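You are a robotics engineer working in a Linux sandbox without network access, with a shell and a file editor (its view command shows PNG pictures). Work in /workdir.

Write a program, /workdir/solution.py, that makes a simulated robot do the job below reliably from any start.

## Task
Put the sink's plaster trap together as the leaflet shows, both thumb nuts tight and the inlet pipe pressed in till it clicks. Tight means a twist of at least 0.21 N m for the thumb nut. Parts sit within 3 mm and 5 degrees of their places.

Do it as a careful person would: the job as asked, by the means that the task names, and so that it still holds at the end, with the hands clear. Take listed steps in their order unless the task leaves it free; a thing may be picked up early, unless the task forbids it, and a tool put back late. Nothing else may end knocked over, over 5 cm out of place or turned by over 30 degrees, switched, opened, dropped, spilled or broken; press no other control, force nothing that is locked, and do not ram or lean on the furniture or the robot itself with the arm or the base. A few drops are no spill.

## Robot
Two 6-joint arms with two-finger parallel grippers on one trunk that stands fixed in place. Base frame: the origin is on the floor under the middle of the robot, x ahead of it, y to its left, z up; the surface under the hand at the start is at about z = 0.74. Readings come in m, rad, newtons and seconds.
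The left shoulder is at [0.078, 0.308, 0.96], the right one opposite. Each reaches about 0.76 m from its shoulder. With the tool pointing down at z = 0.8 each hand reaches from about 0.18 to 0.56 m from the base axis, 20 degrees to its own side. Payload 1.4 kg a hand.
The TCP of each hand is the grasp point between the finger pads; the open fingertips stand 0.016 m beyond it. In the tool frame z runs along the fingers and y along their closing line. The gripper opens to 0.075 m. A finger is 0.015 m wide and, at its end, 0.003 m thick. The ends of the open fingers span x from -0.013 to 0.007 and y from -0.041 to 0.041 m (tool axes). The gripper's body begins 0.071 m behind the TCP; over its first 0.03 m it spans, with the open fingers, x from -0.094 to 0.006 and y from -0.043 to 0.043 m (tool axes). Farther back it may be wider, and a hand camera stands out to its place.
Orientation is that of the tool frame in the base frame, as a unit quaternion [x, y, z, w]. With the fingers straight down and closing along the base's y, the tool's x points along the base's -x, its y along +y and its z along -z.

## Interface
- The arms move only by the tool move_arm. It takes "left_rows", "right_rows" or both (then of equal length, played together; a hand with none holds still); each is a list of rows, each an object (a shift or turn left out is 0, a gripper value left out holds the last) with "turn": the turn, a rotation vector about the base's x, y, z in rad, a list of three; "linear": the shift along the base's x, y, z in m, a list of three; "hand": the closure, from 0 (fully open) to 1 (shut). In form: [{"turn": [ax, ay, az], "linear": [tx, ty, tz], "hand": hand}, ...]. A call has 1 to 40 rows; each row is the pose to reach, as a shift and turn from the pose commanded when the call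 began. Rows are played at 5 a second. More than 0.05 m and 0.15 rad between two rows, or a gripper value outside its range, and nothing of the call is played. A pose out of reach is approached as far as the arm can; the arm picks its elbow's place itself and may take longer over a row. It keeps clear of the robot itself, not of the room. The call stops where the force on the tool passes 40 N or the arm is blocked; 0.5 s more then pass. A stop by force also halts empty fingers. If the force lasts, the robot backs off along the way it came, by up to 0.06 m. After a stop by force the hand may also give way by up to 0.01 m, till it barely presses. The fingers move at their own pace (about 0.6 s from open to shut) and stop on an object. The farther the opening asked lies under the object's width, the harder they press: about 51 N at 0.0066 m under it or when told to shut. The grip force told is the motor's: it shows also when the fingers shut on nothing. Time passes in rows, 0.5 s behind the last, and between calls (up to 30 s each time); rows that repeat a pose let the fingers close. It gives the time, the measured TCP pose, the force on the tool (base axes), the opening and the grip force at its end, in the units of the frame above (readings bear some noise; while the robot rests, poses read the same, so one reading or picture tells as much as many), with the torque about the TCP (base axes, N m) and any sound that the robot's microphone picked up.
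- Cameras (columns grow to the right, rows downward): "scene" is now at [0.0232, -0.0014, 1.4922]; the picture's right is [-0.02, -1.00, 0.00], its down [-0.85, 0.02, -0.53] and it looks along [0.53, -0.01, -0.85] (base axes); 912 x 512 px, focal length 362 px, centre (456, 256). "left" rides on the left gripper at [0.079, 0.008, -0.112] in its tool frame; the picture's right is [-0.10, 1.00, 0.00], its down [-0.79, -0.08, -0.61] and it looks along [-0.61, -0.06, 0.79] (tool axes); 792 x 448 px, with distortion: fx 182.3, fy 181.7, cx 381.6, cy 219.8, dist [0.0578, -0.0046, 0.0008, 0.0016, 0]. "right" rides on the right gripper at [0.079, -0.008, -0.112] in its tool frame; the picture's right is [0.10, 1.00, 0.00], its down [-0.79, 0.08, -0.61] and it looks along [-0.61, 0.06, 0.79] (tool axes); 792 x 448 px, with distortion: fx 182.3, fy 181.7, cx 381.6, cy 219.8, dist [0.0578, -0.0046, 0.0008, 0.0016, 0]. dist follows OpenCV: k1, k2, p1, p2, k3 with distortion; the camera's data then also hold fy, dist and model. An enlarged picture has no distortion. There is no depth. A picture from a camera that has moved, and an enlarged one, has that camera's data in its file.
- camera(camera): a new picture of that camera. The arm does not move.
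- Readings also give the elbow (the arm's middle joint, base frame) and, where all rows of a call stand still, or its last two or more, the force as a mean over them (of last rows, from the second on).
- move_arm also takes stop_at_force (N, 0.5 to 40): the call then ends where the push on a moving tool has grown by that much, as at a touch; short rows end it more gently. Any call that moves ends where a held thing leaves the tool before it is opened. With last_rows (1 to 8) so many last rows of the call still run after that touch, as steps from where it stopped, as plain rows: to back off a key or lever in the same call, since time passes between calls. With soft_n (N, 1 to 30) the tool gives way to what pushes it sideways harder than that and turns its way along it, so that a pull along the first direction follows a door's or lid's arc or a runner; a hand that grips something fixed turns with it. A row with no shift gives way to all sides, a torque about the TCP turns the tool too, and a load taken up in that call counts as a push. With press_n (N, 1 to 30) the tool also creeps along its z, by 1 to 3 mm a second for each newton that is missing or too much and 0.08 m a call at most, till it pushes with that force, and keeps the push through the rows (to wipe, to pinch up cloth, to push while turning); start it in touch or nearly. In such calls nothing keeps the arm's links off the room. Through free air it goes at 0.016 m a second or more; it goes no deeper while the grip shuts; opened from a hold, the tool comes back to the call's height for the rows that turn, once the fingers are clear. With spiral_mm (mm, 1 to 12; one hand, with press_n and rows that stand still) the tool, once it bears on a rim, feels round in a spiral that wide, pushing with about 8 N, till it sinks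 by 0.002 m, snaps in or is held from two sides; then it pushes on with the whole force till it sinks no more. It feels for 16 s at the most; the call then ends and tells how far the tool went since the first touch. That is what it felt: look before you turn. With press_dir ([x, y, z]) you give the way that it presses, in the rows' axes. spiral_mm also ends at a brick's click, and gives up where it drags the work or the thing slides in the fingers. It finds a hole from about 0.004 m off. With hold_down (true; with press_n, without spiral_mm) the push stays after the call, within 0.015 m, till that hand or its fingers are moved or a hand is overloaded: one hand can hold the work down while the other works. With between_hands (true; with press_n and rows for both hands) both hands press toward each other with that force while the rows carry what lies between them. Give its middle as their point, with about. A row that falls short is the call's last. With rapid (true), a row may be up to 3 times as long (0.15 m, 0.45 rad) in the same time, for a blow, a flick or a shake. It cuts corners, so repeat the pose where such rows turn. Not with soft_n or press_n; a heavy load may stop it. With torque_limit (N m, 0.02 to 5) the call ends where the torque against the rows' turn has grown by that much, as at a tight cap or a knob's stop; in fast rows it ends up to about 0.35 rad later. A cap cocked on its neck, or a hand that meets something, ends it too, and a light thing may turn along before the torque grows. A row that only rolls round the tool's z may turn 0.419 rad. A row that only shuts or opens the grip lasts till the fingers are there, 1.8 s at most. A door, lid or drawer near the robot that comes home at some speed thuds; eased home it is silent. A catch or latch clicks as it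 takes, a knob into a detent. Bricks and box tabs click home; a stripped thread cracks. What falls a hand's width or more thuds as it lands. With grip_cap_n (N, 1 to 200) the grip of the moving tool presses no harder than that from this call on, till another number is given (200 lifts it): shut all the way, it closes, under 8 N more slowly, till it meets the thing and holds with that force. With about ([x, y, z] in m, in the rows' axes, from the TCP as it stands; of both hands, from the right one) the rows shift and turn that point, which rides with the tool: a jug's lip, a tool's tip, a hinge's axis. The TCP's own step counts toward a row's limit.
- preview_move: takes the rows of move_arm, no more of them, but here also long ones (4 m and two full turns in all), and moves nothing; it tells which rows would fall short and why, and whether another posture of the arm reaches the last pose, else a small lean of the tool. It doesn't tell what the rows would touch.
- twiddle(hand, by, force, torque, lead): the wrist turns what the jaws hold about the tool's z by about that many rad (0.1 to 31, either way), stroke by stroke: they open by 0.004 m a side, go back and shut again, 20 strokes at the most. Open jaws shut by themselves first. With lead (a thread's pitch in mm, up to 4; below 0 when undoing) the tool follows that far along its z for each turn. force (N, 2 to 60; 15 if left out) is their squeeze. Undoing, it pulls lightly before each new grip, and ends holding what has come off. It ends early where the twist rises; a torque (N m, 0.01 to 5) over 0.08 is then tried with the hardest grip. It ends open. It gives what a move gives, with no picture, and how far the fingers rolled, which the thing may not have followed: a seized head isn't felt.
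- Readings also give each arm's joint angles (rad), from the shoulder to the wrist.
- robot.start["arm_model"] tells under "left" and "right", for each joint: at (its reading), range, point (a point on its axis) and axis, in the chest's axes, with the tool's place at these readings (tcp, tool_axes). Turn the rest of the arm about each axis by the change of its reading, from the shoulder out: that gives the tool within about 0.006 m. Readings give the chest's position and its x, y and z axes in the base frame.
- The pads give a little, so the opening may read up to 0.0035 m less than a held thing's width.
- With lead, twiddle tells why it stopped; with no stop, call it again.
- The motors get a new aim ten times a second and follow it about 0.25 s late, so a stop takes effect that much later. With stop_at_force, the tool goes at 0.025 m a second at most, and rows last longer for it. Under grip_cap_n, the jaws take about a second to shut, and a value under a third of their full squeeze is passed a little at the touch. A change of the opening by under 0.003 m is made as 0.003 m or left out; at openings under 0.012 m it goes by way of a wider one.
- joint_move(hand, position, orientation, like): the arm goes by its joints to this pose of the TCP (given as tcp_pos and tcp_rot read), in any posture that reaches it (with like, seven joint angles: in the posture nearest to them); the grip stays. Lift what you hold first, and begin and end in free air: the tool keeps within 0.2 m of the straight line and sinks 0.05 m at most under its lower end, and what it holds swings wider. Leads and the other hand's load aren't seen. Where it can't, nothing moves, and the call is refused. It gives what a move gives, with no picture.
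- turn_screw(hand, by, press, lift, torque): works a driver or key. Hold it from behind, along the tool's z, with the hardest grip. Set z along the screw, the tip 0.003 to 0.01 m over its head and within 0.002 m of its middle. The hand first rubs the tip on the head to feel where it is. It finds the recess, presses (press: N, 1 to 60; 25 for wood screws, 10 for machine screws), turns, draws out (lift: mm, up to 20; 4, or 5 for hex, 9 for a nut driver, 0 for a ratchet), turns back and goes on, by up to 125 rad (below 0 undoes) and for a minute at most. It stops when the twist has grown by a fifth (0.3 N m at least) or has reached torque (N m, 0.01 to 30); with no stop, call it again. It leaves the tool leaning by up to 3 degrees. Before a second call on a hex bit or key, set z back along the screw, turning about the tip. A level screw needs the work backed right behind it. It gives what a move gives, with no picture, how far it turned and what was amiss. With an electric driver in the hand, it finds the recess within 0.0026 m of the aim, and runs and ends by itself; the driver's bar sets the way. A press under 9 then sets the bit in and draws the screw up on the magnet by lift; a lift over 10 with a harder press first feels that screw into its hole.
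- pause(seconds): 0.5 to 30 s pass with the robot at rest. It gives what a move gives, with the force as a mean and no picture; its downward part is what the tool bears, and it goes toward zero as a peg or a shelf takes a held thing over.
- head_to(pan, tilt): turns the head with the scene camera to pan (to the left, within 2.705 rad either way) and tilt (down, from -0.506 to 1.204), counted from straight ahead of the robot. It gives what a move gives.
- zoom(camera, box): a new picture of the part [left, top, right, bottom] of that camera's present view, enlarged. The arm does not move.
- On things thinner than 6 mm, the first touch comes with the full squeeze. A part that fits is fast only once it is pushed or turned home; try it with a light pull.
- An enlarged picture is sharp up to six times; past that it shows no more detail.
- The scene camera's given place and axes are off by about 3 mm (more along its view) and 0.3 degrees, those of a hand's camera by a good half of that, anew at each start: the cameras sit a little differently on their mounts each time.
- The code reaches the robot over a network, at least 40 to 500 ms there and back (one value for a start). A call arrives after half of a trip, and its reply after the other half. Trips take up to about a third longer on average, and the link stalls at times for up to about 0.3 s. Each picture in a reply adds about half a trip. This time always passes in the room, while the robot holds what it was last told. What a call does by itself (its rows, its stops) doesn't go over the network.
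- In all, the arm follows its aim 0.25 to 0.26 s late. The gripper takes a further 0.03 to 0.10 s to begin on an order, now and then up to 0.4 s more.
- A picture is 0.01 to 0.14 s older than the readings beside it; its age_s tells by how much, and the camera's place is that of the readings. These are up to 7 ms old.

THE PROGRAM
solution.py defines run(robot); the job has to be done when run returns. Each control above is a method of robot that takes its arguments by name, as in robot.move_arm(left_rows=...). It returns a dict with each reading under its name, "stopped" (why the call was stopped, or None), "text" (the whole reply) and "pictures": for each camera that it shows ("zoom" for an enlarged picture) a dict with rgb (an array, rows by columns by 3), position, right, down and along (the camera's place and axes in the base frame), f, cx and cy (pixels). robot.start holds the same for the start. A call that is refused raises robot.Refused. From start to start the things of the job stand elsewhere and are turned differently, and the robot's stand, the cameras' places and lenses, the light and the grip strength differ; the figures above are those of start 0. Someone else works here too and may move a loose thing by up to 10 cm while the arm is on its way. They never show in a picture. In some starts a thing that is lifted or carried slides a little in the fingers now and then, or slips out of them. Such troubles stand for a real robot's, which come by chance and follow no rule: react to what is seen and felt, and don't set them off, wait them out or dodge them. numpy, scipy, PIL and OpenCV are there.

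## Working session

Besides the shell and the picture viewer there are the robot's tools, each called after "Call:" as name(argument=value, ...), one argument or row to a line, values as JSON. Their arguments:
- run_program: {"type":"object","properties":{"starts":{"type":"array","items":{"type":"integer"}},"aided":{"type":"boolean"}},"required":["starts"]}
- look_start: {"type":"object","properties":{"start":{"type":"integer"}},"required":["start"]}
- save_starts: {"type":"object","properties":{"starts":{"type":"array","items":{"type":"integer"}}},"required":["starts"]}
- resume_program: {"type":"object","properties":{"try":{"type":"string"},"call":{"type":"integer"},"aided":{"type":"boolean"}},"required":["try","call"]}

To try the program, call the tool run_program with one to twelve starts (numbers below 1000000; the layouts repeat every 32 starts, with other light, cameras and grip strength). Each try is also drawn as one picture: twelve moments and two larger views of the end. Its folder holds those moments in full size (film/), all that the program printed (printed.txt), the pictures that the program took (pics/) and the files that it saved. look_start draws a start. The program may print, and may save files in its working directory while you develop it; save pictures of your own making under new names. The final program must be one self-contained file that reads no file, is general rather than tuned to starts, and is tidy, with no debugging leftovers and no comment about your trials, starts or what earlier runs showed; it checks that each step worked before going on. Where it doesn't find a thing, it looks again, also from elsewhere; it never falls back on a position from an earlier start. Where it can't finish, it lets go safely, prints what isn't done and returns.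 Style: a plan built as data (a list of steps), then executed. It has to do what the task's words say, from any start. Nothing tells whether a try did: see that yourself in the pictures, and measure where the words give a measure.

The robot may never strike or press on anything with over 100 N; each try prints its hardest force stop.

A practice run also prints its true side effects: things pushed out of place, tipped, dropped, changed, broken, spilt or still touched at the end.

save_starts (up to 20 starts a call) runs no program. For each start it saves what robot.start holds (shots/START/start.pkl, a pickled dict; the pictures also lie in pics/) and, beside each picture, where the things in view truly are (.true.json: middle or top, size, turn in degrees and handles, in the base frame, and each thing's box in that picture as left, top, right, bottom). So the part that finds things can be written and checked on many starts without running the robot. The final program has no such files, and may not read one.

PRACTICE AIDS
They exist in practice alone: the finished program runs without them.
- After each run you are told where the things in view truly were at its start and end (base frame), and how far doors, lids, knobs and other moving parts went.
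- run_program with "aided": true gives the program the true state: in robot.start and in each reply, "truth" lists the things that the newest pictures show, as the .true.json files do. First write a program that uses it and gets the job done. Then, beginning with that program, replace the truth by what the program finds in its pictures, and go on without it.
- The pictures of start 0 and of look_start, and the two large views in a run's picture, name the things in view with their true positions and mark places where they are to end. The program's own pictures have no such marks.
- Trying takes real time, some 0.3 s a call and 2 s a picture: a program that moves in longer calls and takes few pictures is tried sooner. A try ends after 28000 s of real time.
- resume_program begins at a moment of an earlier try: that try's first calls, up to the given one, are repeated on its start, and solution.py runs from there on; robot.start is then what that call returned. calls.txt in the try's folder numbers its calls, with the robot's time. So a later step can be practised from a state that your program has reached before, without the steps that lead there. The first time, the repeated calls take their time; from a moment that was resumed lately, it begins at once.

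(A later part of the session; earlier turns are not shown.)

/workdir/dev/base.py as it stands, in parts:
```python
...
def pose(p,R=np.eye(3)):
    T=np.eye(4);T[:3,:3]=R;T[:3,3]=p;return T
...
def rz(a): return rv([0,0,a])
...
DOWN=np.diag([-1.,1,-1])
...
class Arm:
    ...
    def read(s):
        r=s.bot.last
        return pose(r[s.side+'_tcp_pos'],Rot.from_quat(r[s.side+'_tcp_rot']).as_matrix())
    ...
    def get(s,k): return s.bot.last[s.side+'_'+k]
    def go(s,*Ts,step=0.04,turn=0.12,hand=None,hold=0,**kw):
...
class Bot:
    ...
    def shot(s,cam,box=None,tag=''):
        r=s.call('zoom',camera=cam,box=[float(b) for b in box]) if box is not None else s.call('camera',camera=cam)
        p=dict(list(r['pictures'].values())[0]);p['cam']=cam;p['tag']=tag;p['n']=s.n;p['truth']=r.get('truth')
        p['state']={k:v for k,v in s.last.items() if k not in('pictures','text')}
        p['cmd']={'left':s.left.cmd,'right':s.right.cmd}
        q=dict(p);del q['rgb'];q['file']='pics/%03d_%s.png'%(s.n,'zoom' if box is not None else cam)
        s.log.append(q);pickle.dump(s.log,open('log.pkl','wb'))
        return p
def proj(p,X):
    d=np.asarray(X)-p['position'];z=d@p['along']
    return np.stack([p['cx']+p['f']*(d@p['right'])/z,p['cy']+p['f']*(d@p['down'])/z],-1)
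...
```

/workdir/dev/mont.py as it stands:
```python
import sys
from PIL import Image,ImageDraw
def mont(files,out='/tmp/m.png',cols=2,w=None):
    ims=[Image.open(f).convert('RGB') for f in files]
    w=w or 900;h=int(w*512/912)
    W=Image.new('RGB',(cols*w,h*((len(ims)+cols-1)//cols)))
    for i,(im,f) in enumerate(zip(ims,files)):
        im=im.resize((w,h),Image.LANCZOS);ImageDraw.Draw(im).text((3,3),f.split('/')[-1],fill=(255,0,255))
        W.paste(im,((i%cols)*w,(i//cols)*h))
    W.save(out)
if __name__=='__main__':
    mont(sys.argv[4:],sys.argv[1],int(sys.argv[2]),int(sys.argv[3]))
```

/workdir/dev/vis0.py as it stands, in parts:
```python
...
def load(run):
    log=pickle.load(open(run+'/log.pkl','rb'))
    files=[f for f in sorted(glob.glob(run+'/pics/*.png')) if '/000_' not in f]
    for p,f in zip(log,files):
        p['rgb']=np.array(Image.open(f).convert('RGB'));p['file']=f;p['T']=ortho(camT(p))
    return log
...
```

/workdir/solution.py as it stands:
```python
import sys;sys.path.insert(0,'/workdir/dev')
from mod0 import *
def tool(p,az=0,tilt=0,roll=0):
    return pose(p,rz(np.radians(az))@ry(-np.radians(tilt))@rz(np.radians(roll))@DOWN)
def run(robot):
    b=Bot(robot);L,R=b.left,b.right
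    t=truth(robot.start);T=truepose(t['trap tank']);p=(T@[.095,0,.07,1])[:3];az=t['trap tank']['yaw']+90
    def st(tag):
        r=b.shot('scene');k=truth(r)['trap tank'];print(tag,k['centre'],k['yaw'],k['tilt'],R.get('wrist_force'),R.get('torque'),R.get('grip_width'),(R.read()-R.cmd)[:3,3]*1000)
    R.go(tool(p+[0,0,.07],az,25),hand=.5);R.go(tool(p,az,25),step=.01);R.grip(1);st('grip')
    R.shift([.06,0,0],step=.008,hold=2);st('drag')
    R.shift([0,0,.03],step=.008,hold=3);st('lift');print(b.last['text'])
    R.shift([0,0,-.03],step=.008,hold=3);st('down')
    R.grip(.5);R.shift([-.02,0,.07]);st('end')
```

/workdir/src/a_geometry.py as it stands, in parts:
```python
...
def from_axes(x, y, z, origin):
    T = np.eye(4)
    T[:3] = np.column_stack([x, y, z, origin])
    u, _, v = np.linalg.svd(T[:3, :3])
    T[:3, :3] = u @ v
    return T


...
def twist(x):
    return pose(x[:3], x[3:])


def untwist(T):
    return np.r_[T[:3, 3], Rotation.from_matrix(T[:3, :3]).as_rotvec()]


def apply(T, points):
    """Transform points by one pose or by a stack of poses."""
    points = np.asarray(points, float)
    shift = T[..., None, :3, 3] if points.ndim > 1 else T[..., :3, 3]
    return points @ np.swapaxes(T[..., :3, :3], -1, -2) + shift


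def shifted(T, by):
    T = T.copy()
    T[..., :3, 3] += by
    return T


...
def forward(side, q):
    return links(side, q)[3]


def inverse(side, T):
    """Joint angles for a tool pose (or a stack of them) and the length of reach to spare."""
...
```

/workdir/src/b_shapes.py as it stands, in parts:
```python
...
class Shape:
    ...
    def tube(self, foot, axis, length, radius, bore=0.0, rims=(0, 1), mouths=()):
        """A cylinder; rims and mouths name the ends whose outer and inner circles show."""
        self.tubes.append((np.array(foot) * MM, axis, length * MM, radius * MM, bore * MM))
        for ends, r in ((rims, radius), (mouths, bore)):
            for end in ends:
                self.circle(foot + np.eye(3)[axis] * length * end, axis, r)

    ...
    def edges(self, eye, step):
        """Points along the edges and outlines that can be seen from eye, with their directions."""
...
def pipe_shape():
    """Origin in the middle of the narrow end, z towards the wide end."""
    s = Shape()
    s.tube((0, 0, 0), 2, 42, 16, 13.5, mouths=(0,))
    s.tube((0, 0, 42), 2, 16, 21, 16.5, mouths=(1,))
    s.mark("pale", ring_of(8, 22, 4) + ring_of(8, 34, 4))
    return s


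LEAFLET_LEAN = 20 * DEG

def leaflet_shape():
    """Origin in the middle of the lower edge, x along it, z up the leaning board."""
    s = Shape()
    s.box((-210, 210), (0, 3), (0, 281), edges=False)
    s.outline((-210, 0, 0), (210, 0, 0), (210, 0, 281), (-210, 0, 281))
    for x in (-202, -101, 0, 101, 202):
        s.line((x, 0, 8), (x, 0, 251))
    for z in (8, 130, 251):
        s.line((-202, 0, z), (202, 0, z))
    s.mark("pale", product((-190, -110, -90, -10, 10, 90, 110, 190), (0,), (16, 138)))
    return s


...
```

View /workdir/start0/pics/000_scene.png

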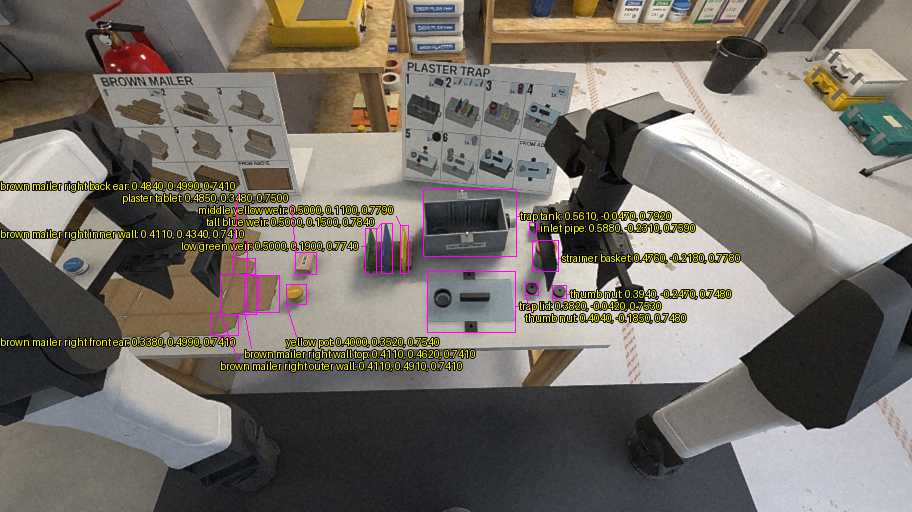

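```bash
cd /workdir && ls runs runs/005_start9 runs/005_start9/pics | head -80; cat shots/0/pics/000_scene.true.json | head -c 3500; cat dev/mod0.py | tail -25; nproc; python3 -c "import numpy, scipy, cv2, sys; print(numpy.__version__, scipy.__version__, cv2.__version__, sys.version)"
```

```text
runs:
001_start0
003_start0
004_start0
005_start12
005_start6
005_start9
006_start9
007_start12
008_start9

runs/005_start9:
calls.txt
film
film.png
log.pkl
pics
printed.txt
solution.py

runs/005_start9/pics:
000_left.json
000_left.png
000_right.json
000_right.png
000_scene.json
000_scene.png
005_scene.json
005_scene.png
006_zoom.json
006_zoom.png
007_zoom.json
007_zoom.png
008_zoom.json
008_zoom.png
009_zoom.json
009_zoom.png
010_zoom.json
010_zoom.png
011_zoom.json
011_zoom.png
015_zoom.json
015_zoom.png
017_zoom.json
017_zoom.png
020_zoom.json
020_zoom.png
022_zoom.json
022_zoom.png
025_zoom.json
025_zoom.png
027_zoom.json
027_zoom.png
029_zoom.json
029_zoom.png
032_zoom.json
032_zoom.png
034_zoom.json
034_zoom.png
036_zoom.json
036_zoom.png
039_zoom.json
039_zoom.png
041_zoom.json
041_zoom.png
044_zoom.json
044_zoom.png
046_zoom.json
046_zoom.png
053_zoom.json
053_zoom.png
055_zoom.json
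055_zoom.png
058_zoom.json
058_zoom.png
060_zoom.json
060_zoom.png
063_zoom.json
063_zoom.png
065_zoom.json
{"time_s": 0.0, "things": [{"name": "trap tank", "centre": [0.561, -0.047, 0.792], "size": [0.221, 0.152, 0.104], "yaw": -87.0, "tilt": 0, "foot_top_z": [0.74, 0.844], "box": [423, 189, 516, 256]}, {"name": "tall blue weir", "centre": [0.5, 0.15, 0.784], "size": [0.005, 0.094, 0.076], "yaw": -90.0, "tilt": 0, "foot_top_z": [0.746, 0.822], "box": [381, 223, 392, 273]}, {"name": "middle yellow weir", "centre": [0.5, 0.11, 0.779], "size": [0.005, 0.094, 0.066], "yaw": -90.0, "tilt": 0, "foot_top_z": [0.746, 0.812], "box": [400, 225, 408, 273]}, {"name": "low green weir", "centre": [0.5, 0.19, 0.774], "size": [0.005, 0.094, 0.056], "yaw": -90.0, "tilt": 0, "foot_top_z": [0.746, 0.802], "box": [365, 228, 376, 274]}, {"name": "strainer basket", "centre": [0.476, -0.218, 0.778], "size": [0.048, 0.048, 0.076], "yaw": -163.0, "tilt": 0, "foot_top_z": [0.74, 0.816], "box": [532, 240, 558, 271]}, {"name": "trap lid", "centre": [0.382, -0.042, 0.753], "size": [0.194, 0.152, 0.027], "yaw": -91.0, "tilt": 0, "foot_top_z": [0.74, 0.767], "box": [427, 271, 515, 332]}, {"name": "thumb nut", "centre": [0.394, -0.247, 0.748], "size": [0.028, 0.028, 0.016], "yaw": -44.0, "tilt": 0, "foot_top_z": [0.74, 0.756], "box": [552, 285, 566, 298]}, {"name": "thumb nut", "centre": [0.404, -0.185, 0.748], "size": [0.028, 0.028, 0.016], "yaw": -117.0, "tilt": 0, "foot_top_z": [0.74, 0.756], "box": [525, 282, 538, 295]}, {"name": "inlet pipe", "centre": [0.588, -0.231, 0.759], "size": [0.042, 0.042, 0.058], "yaw": 141.0, "tilt": 83, "foot_top_z": [0.735, 0.784], "box": [529, 222, 536, 234]}, {"name": "yellow pot", "centre": [0.4, 0.352, 0.754], "size": [0.036, 0.036, 0.028], "yaw": -78.0, "tilt":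 0, "foot_top_z": [0.74, 0.768], "box": [286, 284, 306, 304]}, {"name": "brown mailer right front ear", "centre": [0.338, 0.499, 0.741], "handles": [[0.342, 0.483, 0.741]], "moves": "turns", "axis": [-1.0, 0.0, 0.0], "pivot": [0.336, 0.52, 0.741], "now": -0.0, "shut_open": [90.0, 0.0], "box": [211, 314, 238, 335]}, {"name": "brown mailer right inner wall", "centre": [0.411, 0.434, 0.741], "handles": [[0.411, 0.417, 0.741]], "moves": "turns", "axis": [-1.0, 0.0, 0.0], "pivot": [0.411, 0.459, 0.741], "now": 0.0, "shut_open": [90.0, 0.0], "box": [247, 275, 279, 312]}, {"name": "brown mailer right wall top", "centre": [0.411, 0.462, 0.741], "moves": "turns", "axis": [-1.0, 0.0, 0.0], "pivot": [0.411, 0.466, 0.741], "now": 0.0, "shut_open": [90.0, 0.0], "box": [244, 275, 258, 312]}, {"name": "brown mailer right outer wall", "centre": [0.411, 0.491, 0.741], "moves": "turns", "axis": [-1.0, 0.0, 0.0], "pivot": [0.411, 0.517, 0.741], "now": -0.0, "shut_open": [90.0, 0.0], "box": [220, 274, 256, 314]}, {"name": "plaster tablet", "centre": [0.485, 0.348, 0.75], "size": [0.048, 0.032, 0.02], "yaw": -4.0, "tilt": 0, "foot_top_z": [0.74, 0.76], "box": [295, 252, 316, 274]}, {"name": "brown mailer right back ear", "centre": [0.484, 0.499, 0.741], "handles": [[0.48, 0.483, 0.741]], "moves": "turns", "axis": [-1.0, 0.0, 0.0], "pivot": [0.486, 0.52, 0.741], "now": 0.0, "shut_open": [90.0, 0.0], "box": [233, 258, 255, 274]}]}    return s
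LID=dict(L=97,W=52,t=4,ex=14,ey0=52,ey1=76,et=4,hy=64,hr=4,h0=-23,h1=45,hw=6,hz=27,cx=-63,cz=22,cr=20,cb=16.5)
def basket(d):
    g={k:v/1000 for k,v in d.items()};s=Shape()
    s.tube((0,0,0),2,g['z0'],g['r0'],ends=(0,));s.tube((0,0,g['z0']),2,g['H']-g['z0'],g['r1'],g['b1'],bores=(1,))
    return s
BASKET=dict(z0=62,r0=21,H=76,r1=24,b1=18)
def nut(d):
    g={k:v/1000 for k,v in d.items()};s=Shape();s.tube((0,0,0),2,g['H'],g['r'],g['b'],bores=(1,));return s
NUT=dict(H=16,r=14,b=3)
def pipe(d):
    g={k:v/1000 for k,v in d.items()};s=Shape()
    s.tube((0,0,0),2,g['z0'],g['r0'],g['b0'],bores=(0,));s.tube((0,0,g['z0']),2,g['H']-g['z0'],g['r1'],g['b1'],bores=(1,));return s
PIPE=dict(z0=42,r0=16,b0=13.5,H=58,r1=21,b1=16)
def rack(d):
    g={k:v/1000 for k,v in d.items()};s=Shape()
    for x,h in((-.04,.056),(0,.076),(.04,.066)): s.box((x-g['t'],x+g['t']),(-g['w'],g['w']),(.006,.006+h))
    for a,b in((-g['L'],-.04-g['gap']),(-.04+g['gap'],-g['gap']),(g['gap'],.04-g['gap']),(.04+g['gap'],g['L'])): s.box((a,b),(-g['W'],g['W']),(0,g['H']))
    return s
RACK=dict(t=2.5,w=47,L=56,gap=3,W=35,H=22)
def truepose(t):
    n=t['name'];c=np.array(t['centre']);R=rz(np.radians(t['yaw']))
    if n=='trap tank':return pose(c+R@[-.0135,0,-.052],R)
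    if n=='tall blue weir':return pose([c[0],c[1],.74],R)
    return pose([c[0],c[1],.74],R)
2
2.3.5 1.16.1 4.12.0 3.13.15 (main, Aug  5 2026, 12:25:43) [GCC 15.3.0]
```

```bash
cd /workdir && python3 - <<'E'
import json,glob
for s in range(16):
    d={}
    for f in glob.glob(f'shots/{s}/pics/*.true.json'):
        for t in json.load(open(f))['things']:
            k=t['name']
            if k=='thumb nut': k+=str(t['centre'][:2])
            d[k]=t
    out=[]
    for k,t in sorted(d.items()):
        for n,a in(('trap tank','T'),('tall blue','W'),('strainer','B'),('trap lid','L'),('thumb nut','N'),('inlet','P')):
            if k.startswith(n): out.append('%s(%d,%d%s)'%(a,t['centre'][0]*1000,t['centre'][1]*1000,',%d'%t['yaw'] if a in 'TWLP' else ''))
    print(s,' '.join(out))
E
python3 dev/mont.py /tmp/m.png 2 900 runs/005_start9/pics/005_scene.png runs/005_start6/pics/005_scene.png runs/005_start12/pics/005_scene.png runs/005_start9/pics/006_zoom.png runs/005_start9/pics/015_zoom.png runs/005_start6/pics/007_zoom.png
```

```text
0 P(588,-231,141) B(476,-218) W(500,150,-90) N(394,-247) N(404,-185) L(382,-42,-91) T(561,-47,-87)
1 P(631,-254,103) B(543,-284) W(500,150,-90) N(312,-212) N(509,-204) L(381,-44,-92) T(559,-57,-89)
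2 P(281,-25,40) B(275,-226) W(700,0,180) N(279,62) N(362,168) L(521,138,179) T(481,-65,-180)
3 P(634,-262,-37) B(458,-274) W(550,150,-90) N(389,-266) N(537,-273) L(437,-61,-85) T(626,-49,-87)
4 P(658,-279,-152) B(495,-245) W(500,150,-90) N(308,-245) N(385,-215) L(387,-53,-93) T(578,-50,-93)
5 P(408,-239,89) B(515,-216) W(450,150,-90) N(321,-223) N(571,-292) L(306,-51,-111) T(539,-48,-89)
6 P(293,78,94) B(315,-90) W(700,0,180) N(239,135) N(371,137) L(517,121,173) T(494,-82,180)
7 P(379,-187,180) B(489,-133) W(550,200,-90) N(588,-195) N(694,-196) L(429,-1,-180) T(627,2,-90)
8 P(601,-154,131) B(482,-105) W(550,250,-90) N(533,-171) N(690,-155) L(428,54,-86) T(619,18,-96)
9 P(343,-231,-163) B(482,-238) W(450,150,-90) N(244,-243) N(619,-224) L(329,-79,-85) T(530,-57,-86)
10 P(359,-214,91) B(586,-232) W(500,200,-90) N(303,-191) N(432,-152) L(367,-18,-90) T(574,-50,-91)
11 P(444,86,-105) B(343,77) W(700,0,180) N(306,166) N(307,-13) L(727,158,-179) T(463,-69,-175)
12 P(444,-267,109) B(570,-272) W(450,150,-90) N(327,-205) N(366,-303) L(338,-45,-90) T(523,-58,-91)
13 P(653,-274,15) B(446,-265) W(500,100,-90) N(376,-278) N(534,-328) L(372,-72,104) T(576,-117,-89)
14 P(582,-253,-114) B(450,-256) W(450,150,-90) N(335,-251) N(394,-194) L(338,-45,-90) T(523,-61,-100)
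15 P(385,-186,44) B(625,-162) W(500,200,-90) N(506,-207) N(573,-228) L(374,4,-113) T(574,-1,-89)
```

View /tmp/m.png

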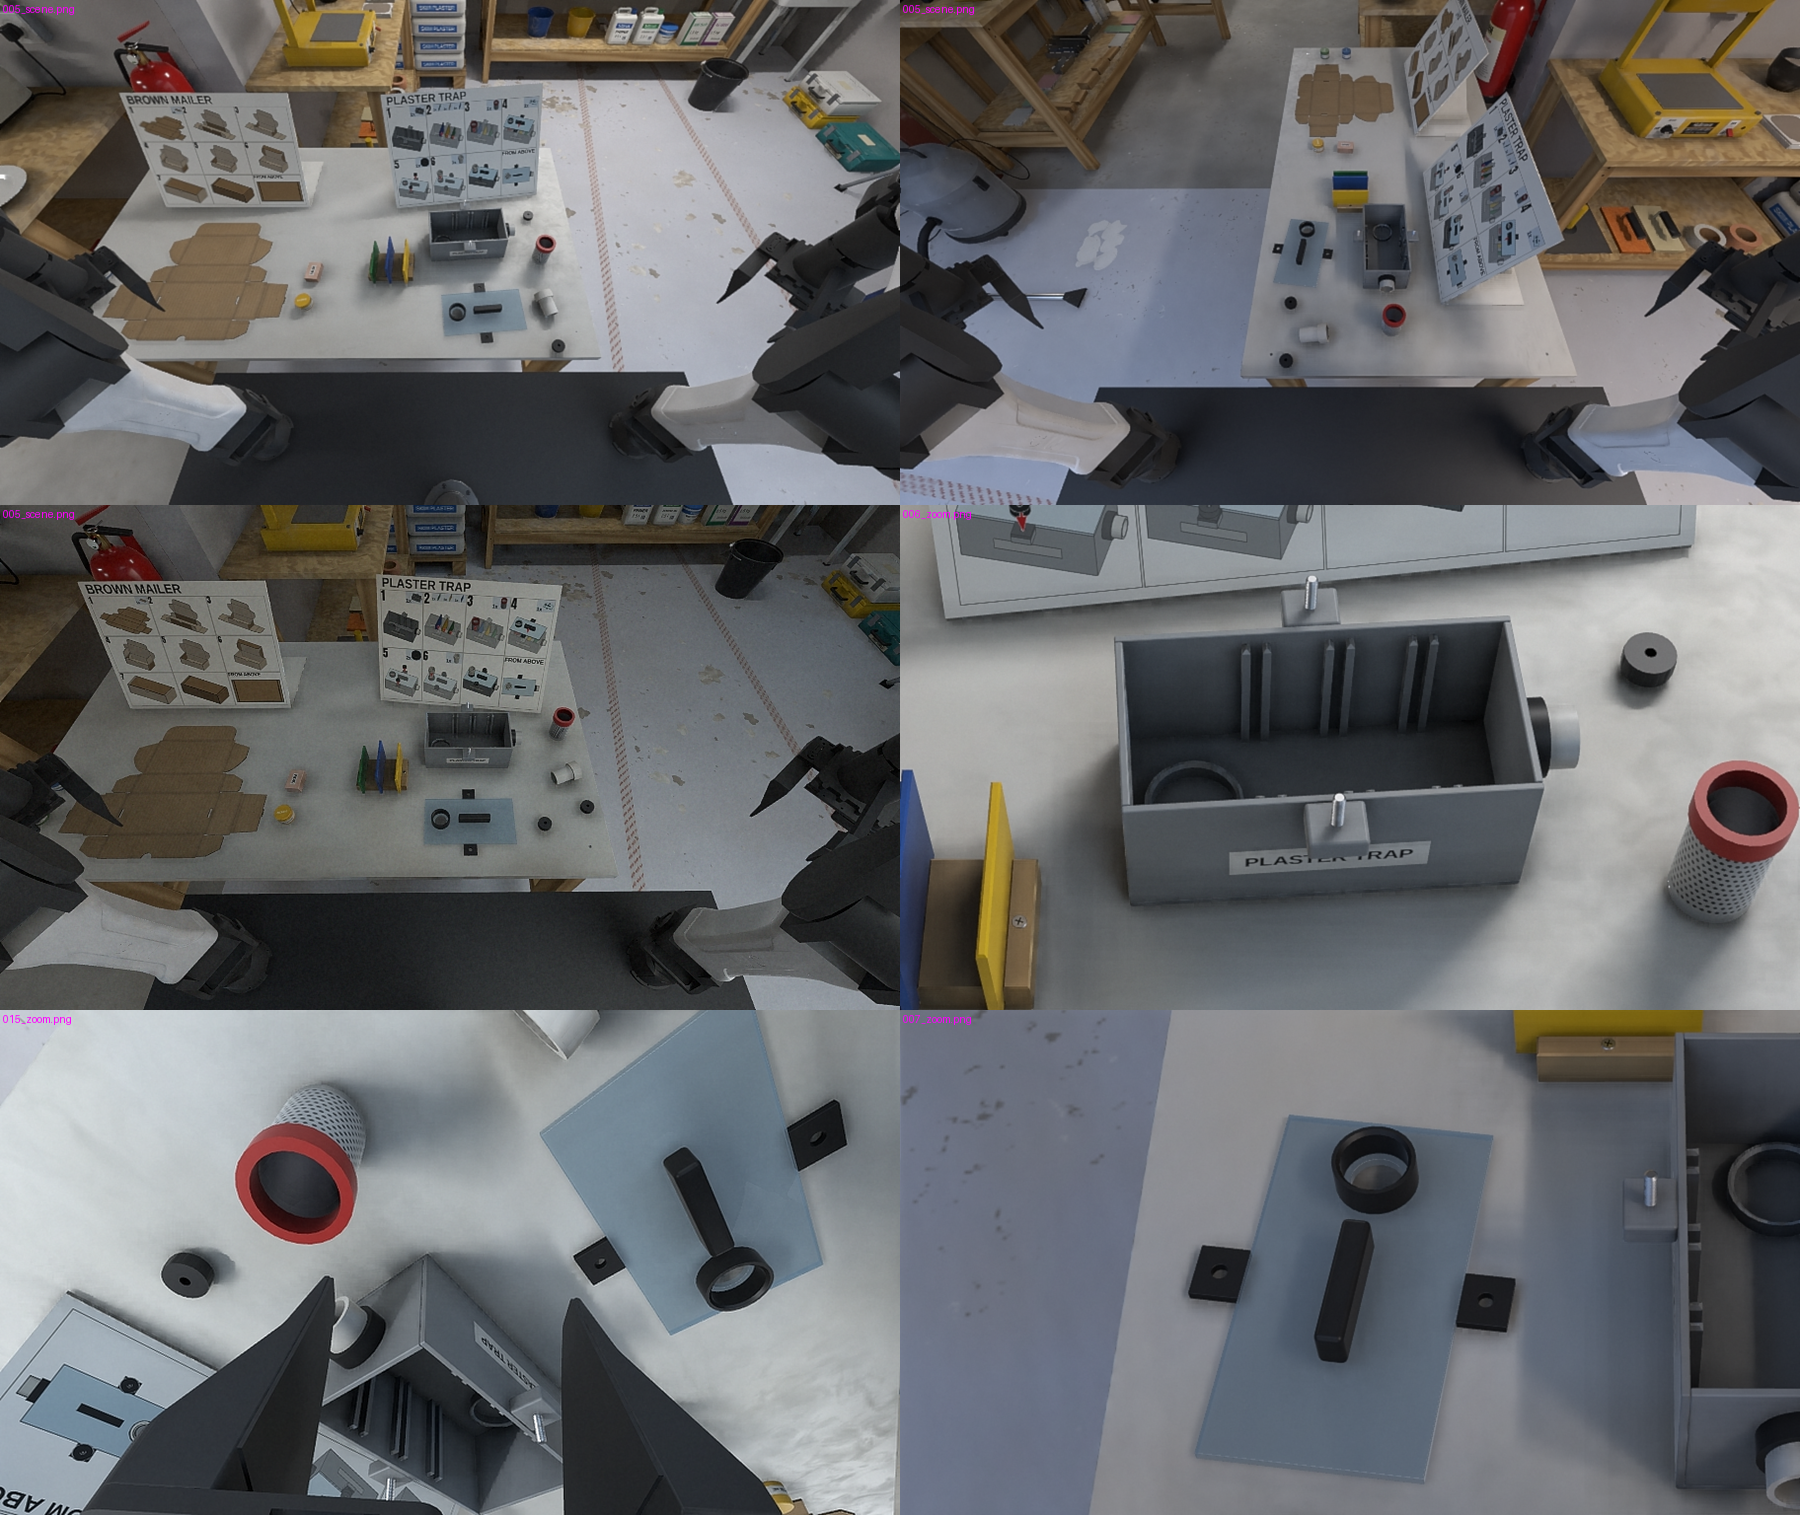

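```bash
cd /workdir && cat > dev/build.py <<'E'
"""build.py [dev]: concatenates src/*.py into /workdir/dev/trap.py; with 'final' also into solution.py"""
import glob,sys
text='\n\n'.join(open(f).read().rstrip('\n')+'\n' for f in sorted(glob.glob('/workdir/src/*.py')))
open('/workdir/dev/trap.py','w').write(text)
if 'final' in sys.argv: open('/workdir/solution.py','w').write(text)
print(len(text.splitlines()),'lines')
E
python3 - <<'E'
import re
s=open('/workdir/src/b_shapes.py').read()
s=s.replace('''    s.tube((0, 0, 0), 2, 42, 16, 13.5, mouths=(0,))
    s.tube((0, 0, 42), 2, 16, 21, 16.5, mouths=(1,))''','''    s.tube((0, 0, 0), 2, 40, 16, 13.4, mouths=(0,))
    s.tube((0, 0, 40), 2, 18, 21, 17.5, mouths=(1,))''')
s=s.replace("LEAFLET_LEAN = 20 * DEG","LEAFLET_LEAN = 28.5 * DEG").replace("281","298").replace("(-202, -101, 0, 101, 202)","(-201, -101, 0, 101, 201)").replace("251","270").replace("(8, 130, 270)","(8, 140, 270)").replace("-202","-201").replace("(202","(201").replace("(16, 138)","(16, 148)")
open('/workdir/src/b_shapes.py','w').write(s)
E
python3 dev/build.py && cd dev && python3 - <<'E'
import numpy as np, trap, base, time
rng=np.random.default_rng(0)
for side in('left','right'):
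    e=0;e2=0
    for i in range(200):
        q=rng.uniform([-1,-.3,.6,0,.8,-2],[1,1,2,1.2,2.2,2])
        T=trap.forward(side,q);e=max(e,abs(T-base.fk(side,q)).max());e2=max(e2,abs(trap.inverse(side,T)[0]-q).max())
    print(side,e,e2)
t=time.time();[trap.forward('left',q) for i in range(1000)];print(time.time()-t)
import pickle
r=pickle.load(open('/workdir/shots/0/start.pkl','rb'))
print(r.keys());print({k:v for k,v in r['pictures']['left'].items() if k!='rgb'});print(r['left_tcp_rot'],r['left_tcp_pos'],r['left_joint angles'])
log=pickle.load(open('/workdir/runs/005_start9/log.pkl','rb'))
print([(p['cam'],p['tag']) for p in log]);print({k:v for k,v in log[10].items() if k not in('state','truth','cmd')});print(log[10]['state'].keys())
E
```

```text
382 lines
left 7.771561172376096e-16 5.88418203051333e-15
right 6.661338147750939e-16 4.773959005888173e-15
0.0802011489868164
dict_keys(['stopped', 'text', 't', 'left_tcp_pos', 'left_tcp_rot', 'left_wrist_force', 'left_torque', 'left_grip_width', 'left_grasp_force', 'left_joint angles', 'left_elbow', 'right_tcp_pos', 'right_tcp_rot', 'right_wrist_force', 'right_torque', 'right_grip_width', 'right_grasp_force', 'right_joint angles', 'right_elbow', 'chest position', 'chest axes', 'head pan, tilt', 'pictures', 'arm_model'])
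{'position': array([0.2134, 0.4241, 1.0954]), 'right': array([0.0936, 0.9955, 0.0156]), 'down': array([ 0.7906, -0.0839,  0.6065]), 'along': array([ 0.6051, -0.0444, -0.7949]), 'f': 182.3, 'cx': 381.6, 'cy': 219.8, 'fy': 181.7, 'dist': array([ 0.0578, -0.0046,  0.0008,  0.0016,  0.    ]), 'model': 'radial', 'age_s': 0.032}
[-0.002, 1.0, 0.008, -0.004] [0.2919, 0.4178, 0.9822] [-0.394, 0.106, 0.0, 1.705, 1.33, 1.588, -0.391]
[('scene', 'all'), ('scene', 'trap tank'), ('scene', 'trap lid'), ('scene', 'tall blue weir'), ('scene', 'strainer basket'), ('scene', 'inlet pipe'), ('scene', 'thumb nut'), ('right', 'tank'), ('right', 'tank'), ('right', 'tank'), ('right', 'tank'), ('right', 'tank'), ('right', 'tank'), ('right', 'tank'), ('right', 'tank'), ('right', 'tank'), ('right', 'tank'), ('right', 'tank'), ('right', 'tank'), ('right', 'tank'), ('right', 'tank'), ('left', 'tank'), ('left', 'tank'), ('left', 'tank'), ('left', 'tank'), ('left', 'tank'), ('left', 'tank'), ('left', 'tank'), ('left', 'tank'), ('left', 'tank'), ('left', 'tank'), ('left', 'tank'), ('left', 'tank'), ('left', 'tank'), ('left', 'tank'), ('left', 'step'), ('left', 'step'), ('left', 'step'), ('left', 'step'), ('left', 'step'), ('left', 'step'), ('left', 'step'), ('left', 'step'), ('left', 'step'), ('left', 'step'), ('left', 'step'), ('left', 'step'), ('left', 'step'), ('left', 'step'), ('left', 'step'), ('left', 'step'), ('left', 'step'), ('left', 'step'), ('left', 'step'), ('left', 'step'), ('left', 'step'), ('left', 'step'), ('left', 'step'), ('left', 'step'), ('left', 'step')]
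{'position': array([ 0.3527, -0.1402,  1.0492]), 'right': array([-0.9537, -0.1329, -0.2698]), 'down': array([-0.2775,  0.7353,  0.6183]), 'along': array([ 0.1162,  0.6645, -0.7381]), 'f': 407.2, 'cx': 396.7, 'cy': 304.2, 'age_s': 0.042, 'cam': 'right', 'tag': 'tank', 'n': 19, 'file': 'pics/019_zoom.png'}
dict_keys(['stopped', 't', 'left_tcp_pos', 'left_tcp_rot', 'left_wrist_force', 'left_mean force', 'left_torque', 'left_grip_width', 'left_grasp_force', 'left_joint angles', 'left_elbow', 'right_tcp_pos', 'right_tcp_rot', 'right_wrist_force', 'right_mean force', 'right_torque', 'right_grip_width', 'right_grasp_force', 'right_joint angles', 'right_elbow', "right joints allow a turn about the tool's z of", 'chest position', 'chest axes', 'head pan, tilt', 'truth'])
```

```bash
cd /workdir && cat > src/c_vision.py <<'E'
# ---------------------------------------------------------------- pictures

DIRECTIONS = 8
COLOURS = ("dark", "pale", "red", "green", "blue", "yellow")


def ramp(value, low, high):
    return np.clip((value - low) / (high - low), 0, 1)


def edge_strength(slope, brightness):
    """How surely a slope of brightness per pixel is an edge, from 0 to 1."""
    contrast = (slope / (0.012 * brightness + 1.2)) ** 2
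    return contrast / (contrast + 2) * (contrast > 0.5)


def widen(image, radius, rows=True):
    size = 2 * int(round(radius)) + 1
    kernel = cv2.getStructuringElement(cv2.MORPH_ELLIPSE, (size, size)) if rows else np.ones((1, size))
    return cv2.blur(cv2.dilate(image, kernel), kernel.shape[::-1])


class View:
    """One picture without distortion, with the pose that its camera reported."""

    def __init__(self, camera, picture):
        self.camera = camera
        self.reported = from_axes(*(picture[key] for key in ("right", "down", "along", "position")))
        self.focal = picture["f"]
        self.centre = np.array([picture["cx"], picture["cy"]]) - 0.5
        self.rgb = cv2.GaussianBlur(np.asarray(picture["rgb"], np.float32), (0, 0), 0.8)
        self.size = np.array(self.rgb.shape[1::-1])

    def pixels(self, C, points):
        """Where points show that are given in a frame with the pose C before the camera."""
        p = apply(C, points)
        return p[..., :2] / np.maximum(p[..., 2:], 0.01) * self.focal + self.centre

    def shows(self, pixels, margin=4):
        return ((pixels > margin) & (pixels < self.size - 1 - margin)).all(-1)

    def outline(self, shape, C, step):
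        """Visible edge points of a shape, their pixels and the edges' normals in the picture."""
        points, directions = shape.edges(inv(C)[:3, 3], step)
        pixels = self.pixels(C, points)
        along = self.pixels(C, points + directions * 1e-4) - pixels
        normals = along[:, ::-1] * (-1, 1) / (np.linalg.norm(along, axis=1)[:, None] + 1e-12)
        return points, pixels, normals

    def edges_across(self, pixels, normals, reach):
        """Offsets and strengths of the edges on a line across each of the pixels."""
        steps = np.arange(-reach - 2, reach + 3)
        line = pixels[:, None] + normals[:, None] * steps[:, None]
        profile = 0
        for aside in (-2, 0, 2):
            spots = (line + normals[:, None, ::-1] * (-aside, aside)).astype(np.float32)
            profile += cv2.remap(self.rgb, spots, None, cv2.INTER_LINEAR,
                                 borderMode=cv2.BORDER_REPLICATE) / 3
        change = profile[:, 2:] - profile[:, :-2]
        slope = np.sqrt(np.einsum("ijk,ijk->ij", change, change) / 12)
        before, here, after = slope[:, :-2], slope[:, 1:-1], slope[:, 2:]
        peak = (here >= before) & (here > after)
        offsets = steps[2:-2] + peak * 0.5 * (before - after) / np.minimum(before - 2 * here + after, -1e-6)
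        return offsets, (peak * edge_strength(here, profile[:, 2:-2, 1])).astype(np.float32)

    def balanced(self):
        """The picture relative to the colour of the table, which is its commonest light one."""
        sample = self.rgb[::8, ::8].reshape(-1, 3)
        order = np.argsort(sample.min(1))
        return self.rgb / np.median(sample[order[len(order) * 6 // 10:len(order) * 9 // 10]], 0)

    def colours(self):
        """How well each pixel belongs to each of the colour classes."""
        r, g, b = self.balanced().transpose(2, 0, 1)
        light = (r + g + b) / 3 + 0.05
        return np.array([1 - ramp(light, 0.45, 0.7), ramp(light, 0.55, 0.8),
                         ramp((r - np.maximum(g, b)) / light, 0.25, 0.6),
                         ramp((g - np.maximum(r, b)) / light, 0.1, 0.3),
                         ramp((b - np.maximum(r, g)) / light, 0.2, 0.5),
                         ramp((np.minimum(r, g) - b) / light, 0.35, 0.7)], np.float32)

    def slopes(self):
        """Edge strength and the direction of the edge's normal at each pixel."""
        dx, dy = (cv2.Sobel(self.rgb, cv2.CV_32F, *order, scale=1 / 8) for order in ((1, 0), (0, 1)))
        xx, yy, xy = (np.einsum("ijk,ijk->ij", a, b) / 3 for a, b in ((dx, dx), (dy, dy), (dx, dy)))
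        return edge_strength(np.sqrt(xx + yy), self.rgb[..., 1]), np.arctan2(2 * xy, xx - yy) / 2


# ---------------------------------------------------------------- fitting a shape to a picture

@dataclass
class Fit:
    """A pose before the camera, what the edges tell about it, and how well they bear it out."""
    C: np.ndarray
    information: np.ndarray
    pull: np.ndarray
    support: float
    shown: float


def edge_model(view, shape, C, hidden):
    """The edge points in view, and how their pixels move across the edges with a twist of C."""
    points, pixels, normals = view.outline(shape, C, shape.step)
    p = apply(C, points)
    keep = view.shows(pixels) & (p[:, 2] > 0.03) & ~hidden(p)
    points, pixels, normals, p = points[keep], pixels[keep], normals[keep], p[keep]
    scale = view.focal / p[:, 2:]
    across = scale * np.c_[normals, -(normals * p[:, :2]).sum(1) / p[:, 2]] @ C[:3, :3]
    blur = np.hypot(0.7, 0.15 * MM * scale)
    return pixels, normals, np.c_[across, np.cross(points, across)], blur, keep.mean()


def best_twist(view, pixels, normals, jacobian, blur, root):
    """Annealed random search for the twist, of covariance root @ root.T, that meets most edges."""
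    rng = np.random.default_rng(0)
    some = rng.permutation(len(pixels))[:220]
    moves = (jacobian[some] @ root).astype(np.float32)
    spread = np.linalg.norm(moves, axis=1).mean()
    reach = int(min(170, 3 * spread + 5))
    strengths = view.edges_across(pixels[some], normals[some], reach)[1]
    starts = np.arange(len(some)) * (2 * reach + 1)
    guesses = np.vstack([np.zeros(6), rng.normal(size=(int(min(4000, 300 * spread)), 6))])
    finest = max(blur.mean(), 1)
    width = max(spread / 5, finest)
    while True:
        spots = np.clip(guesses.astype(np.float32) @ moves.T + (reach + 0.5), 0, 2 * reach).astype(np.int32)
        met = widen(strengths, width, rows=False).ravel()[spots + starts].mean(1)
        best = guesses[np.argsort(0.006 * (guesses ** 2).sum(1) - met)[:50]]
        if width <= finest:
            return root @ best[0]
        width = max(width / 1.5, finest)
        scatter = np.linalg.cholesky(inv(moves.T @ moves / len(some) / width ** 2 + np.eye(6)))
        guesses = np.vstack([best, np.repeat(best, 30, 0) + rng.normal(size=(1500, 6)) @ scatter.T * 0.7])


def fit_edges(view, shape, expected, covariance, hidden):
    """Fit a shape that is expected at a pose before the camera; None where too little shows."""
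    root = np.linalg.cholesky(covariance + 1e-12 * np.eye(6))
    prior, C = inv(root @ root.T), expected
    for share in (1.0, 0.25, 0, 0):
        pixels, normals, jacobian, blur, shown = edge_model(view, shape, C, hidden)
        if len(pixels) < 20:
            return None
        if share:
            C = C @ twist(best_twist(view, pixels, normals, jacobian, blur, root * share))
            continue
        offsets, strengths = view.edges_across(pixels, normals, int(6 * blur.mean() + 6))
        x, away, rows = np.zeros(6), untwist(inv(expected) @ C), np.arange(len(pixels))
        for slack in (2.0, 1.5, 1.2, 1.0, 1.0):
            weights = strengths * np.exp(-0.5 * ((offsets - (jacobian @ x)[:, None]) / (slack * blur)) ** 2)
            nearest = weights.argmax(1)
            weight, offset = weights[rows, nearest], offsets[rows, nearest]
            trust = weight / (0.6 * blur[:, 0]) ** 2 * min(1, 20 / (weight.sum() + 1e-9))
            information = (jacobian.T * trust) @ jacobian
            x = np.linalg.solve(information + 0.1 * prior, (jacobian.T * trust) @ offset - 0.1 * prior @ away)
        C = C @ twist(x)
    chance = (strengths.mean(1) * 2.5 * blur[:, 0]).mean()
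    pull = (jacobian.T * trust) @ (offset - jacobian @ x)
    return Fit(C, information, pull, weight.mean() - 0.5 * chance, shown)


# ---------------------------------------------------------------- searching the table

class Search:
    """Looks for shapes on the table by sliding their colours and edges over one picture."""

    PAD = 160

    def __init__(self, view, camera_pose, region, cell=3 * MM):
        self.view, self.C, self.region, self.cell = view, inv(camera_pose), region, cell
        middle = np.append(np.mean(region, 0), TABLE)
        radius = max(1, 0.7 * cell * view.focal / apply(self.C, middle)[2])
        strength, normal = view.slopes()
        layers = [widen(strength * np.cos(normal - k * np.pi / DIRECTIONS) ** 8, radius)
                  for k in range(DIRECTIONS)]
        layers = list(layers - 0.7 * np.mean(layers, 0)) + [widen(c, radius / 2) for c in view.colours()]
        self.layers = np.pad(np.array(layers, np.float32), ((0, 0), (self.PAD,) * 2, (self.PAD,) * 2))

    def index(self, pixels, layer=0):
        column, row = np.rint(pixels).astype(np.int32).T
        return (layer * self.layers.shape[1] + row) * self.layers.shape[2] + column

    def score(self, cells, template):
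        return self.layers.take(cells[:, None] + template, mode="clip").mean(1)

    def candidates(self, shape, rests, count, tile=0.09):
        """The likeliest poses, best first; rests are the poses it can have at the table's origin."""
        grid = np.arange(-tile / 2, tile / 2, self.cell)
        shifts = np.array(list(product(grid, grid, [0])))
        corners = [np.arange(low + tile / 2, high + tile / 2, tile) for low, high in zip(*self.region)]
        found = []
        for x, y in product(*corners):
            middle = apply(rests[0], shape.middle) * Z + (x, y, TABLE)
            pixels = self.view.pixels(self.C, middle + shifts)
            shown = np.flatnonzero(self.view.shows(pixels))
            cells, anchor = self.index(pixels[shown] + self.PAD), self.view.pixels(self.C, middle)
            for T in shifted(rests, (x, y, TABLE)) if len(shown) else ():
                tint = np.min([self.score(cells, self.index(
                    self.view.pixels(self.C @ T, points) - anchor, DIRECTIONS + COLOURS.index(colour)))
                    for colour, points in shape.marks.items()], 0)
                likely = np.flatnonzero(tint > 0.55)
                if len(likely):
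                    _, pixels, normals = self.view.outline(shape, self.C @ T, 2.5 * shape.step)
                    layer = np.rint(np.arctan2(*normals.T[::-1]) / np.pi * DIRECTIONS).astype(int) % DIRECTIONS
                    score = self.score(cells[likely], self.index(pixels - anchor, layer)) * tint[likely]
                    for best in np.argsort(-score)[:1]:
                        found.append((score[best], shifted(T, shifts[shown[likely[best]]])))
        found.sort(key=lambda item: -item[0])
        chosen = []
        for score, T in found:
            if len(chosen) < count and all(
                    np.linalg.norm(apply(T, shape.middle) - apply(U, shape.middle)) > 0.02
                    or (shape.turn_between(T, U) > 40 * DEG) for _, U in chosen):
                chosen.append((score, T))
        return chosen
E
cat > dev/rec.py <<'E'
"""Recording and replaying proxies for the robot."""
import pickle,glob,os,numpy as np
from PIL import Image
def strip(r):
    r=dict(r)
    if r.get('pictures'): r['pictures']={k:{a:b for a,b in p.items() if a!='rgb'} for k,p in r['pictures'].items()}
    return r
class Recorder:
    def __init__(s,robot):
        s.robot=robot;s.start=robot.start;s.Refused=robot.Refused;s.f=open('rec.pkl','wb');s.n=0
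        pickle.dump(('start',{},strip(robot.start)),s.f)
    def __getattr__(s,name):
        def call(**kw):
            try: r=getattr(s.robot,name)(**kw)
            except s.Refused as e:
                pickle.dump((name,kw,{'refused':str(e)}),s.f);s.f.flush();s.n+=1;raise
            pickle.dump((name,kw,strip(r)),s.f);s.f.flush();s.n+=1
            return r
        return call
def load(run,rgb=True):
    out=[];f=open(run+'/rec.pkl','rb')
    while True:
        try: out.append(pickle.load(f))
        except EOFError: break
    files=[f for f in sorted(glob.glob(run+'/pics/*.png'),key=lambda f:int(os.path.basename(f).split('_')[0])) if '/000_' not in f]
    need=[p for n,kw,r in out[1:] for p in (r.get('pictures') or {}).values()]
    for p,f in zip(need[::-1],files[::-1]) if len(files)>=len(need) and os.path.exists(run+'/resumed') else zip(need,files): p['file']=f
    return out
def rgb(p): return np.array(Image.open(p['file']).convert('RGB'))
def filled(r):
    r=dict(r)
    if r.get('pictures'): r['pictures']={k:dict(p,rgb=rgb(p)) if 'file' in p else p for k,p in r['pictures'].items()}
    return r
E
cat > solution.py <<'E'
import sys; sys.path.insert(0,'/workdir/dev')
from base import *
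import rec
def tool(p,az): return pose(p,rz(np.radians(az))@DOWN)
def run(robot):
    b=Bot(rec.Recorder(robot))
    b.call('head_to',pan=0.0,tilt=1.0)
    b.right.go(tool([0.2,-0.45,1.03],-55));b.left.go(tool([0.2,0.5,1.0],55))
    p=b.shot('scene')
    u=proj(p,[[.17,-.45,.74],[.17,.4,.74],[.85,-.4,.83],[.85,.35,.83]]);lo,hi=u.min(0),u.max(0);c=(lo+hi)/2;w=max(hi[0]-lo[0],(hi[1]-lo[1])*912/512)/2;h=w*512/912
    b.shot('scene',[c[0]-w,c[1]-h,c[0]+w,c[1]+h])
E
```

```text
(no output)
```

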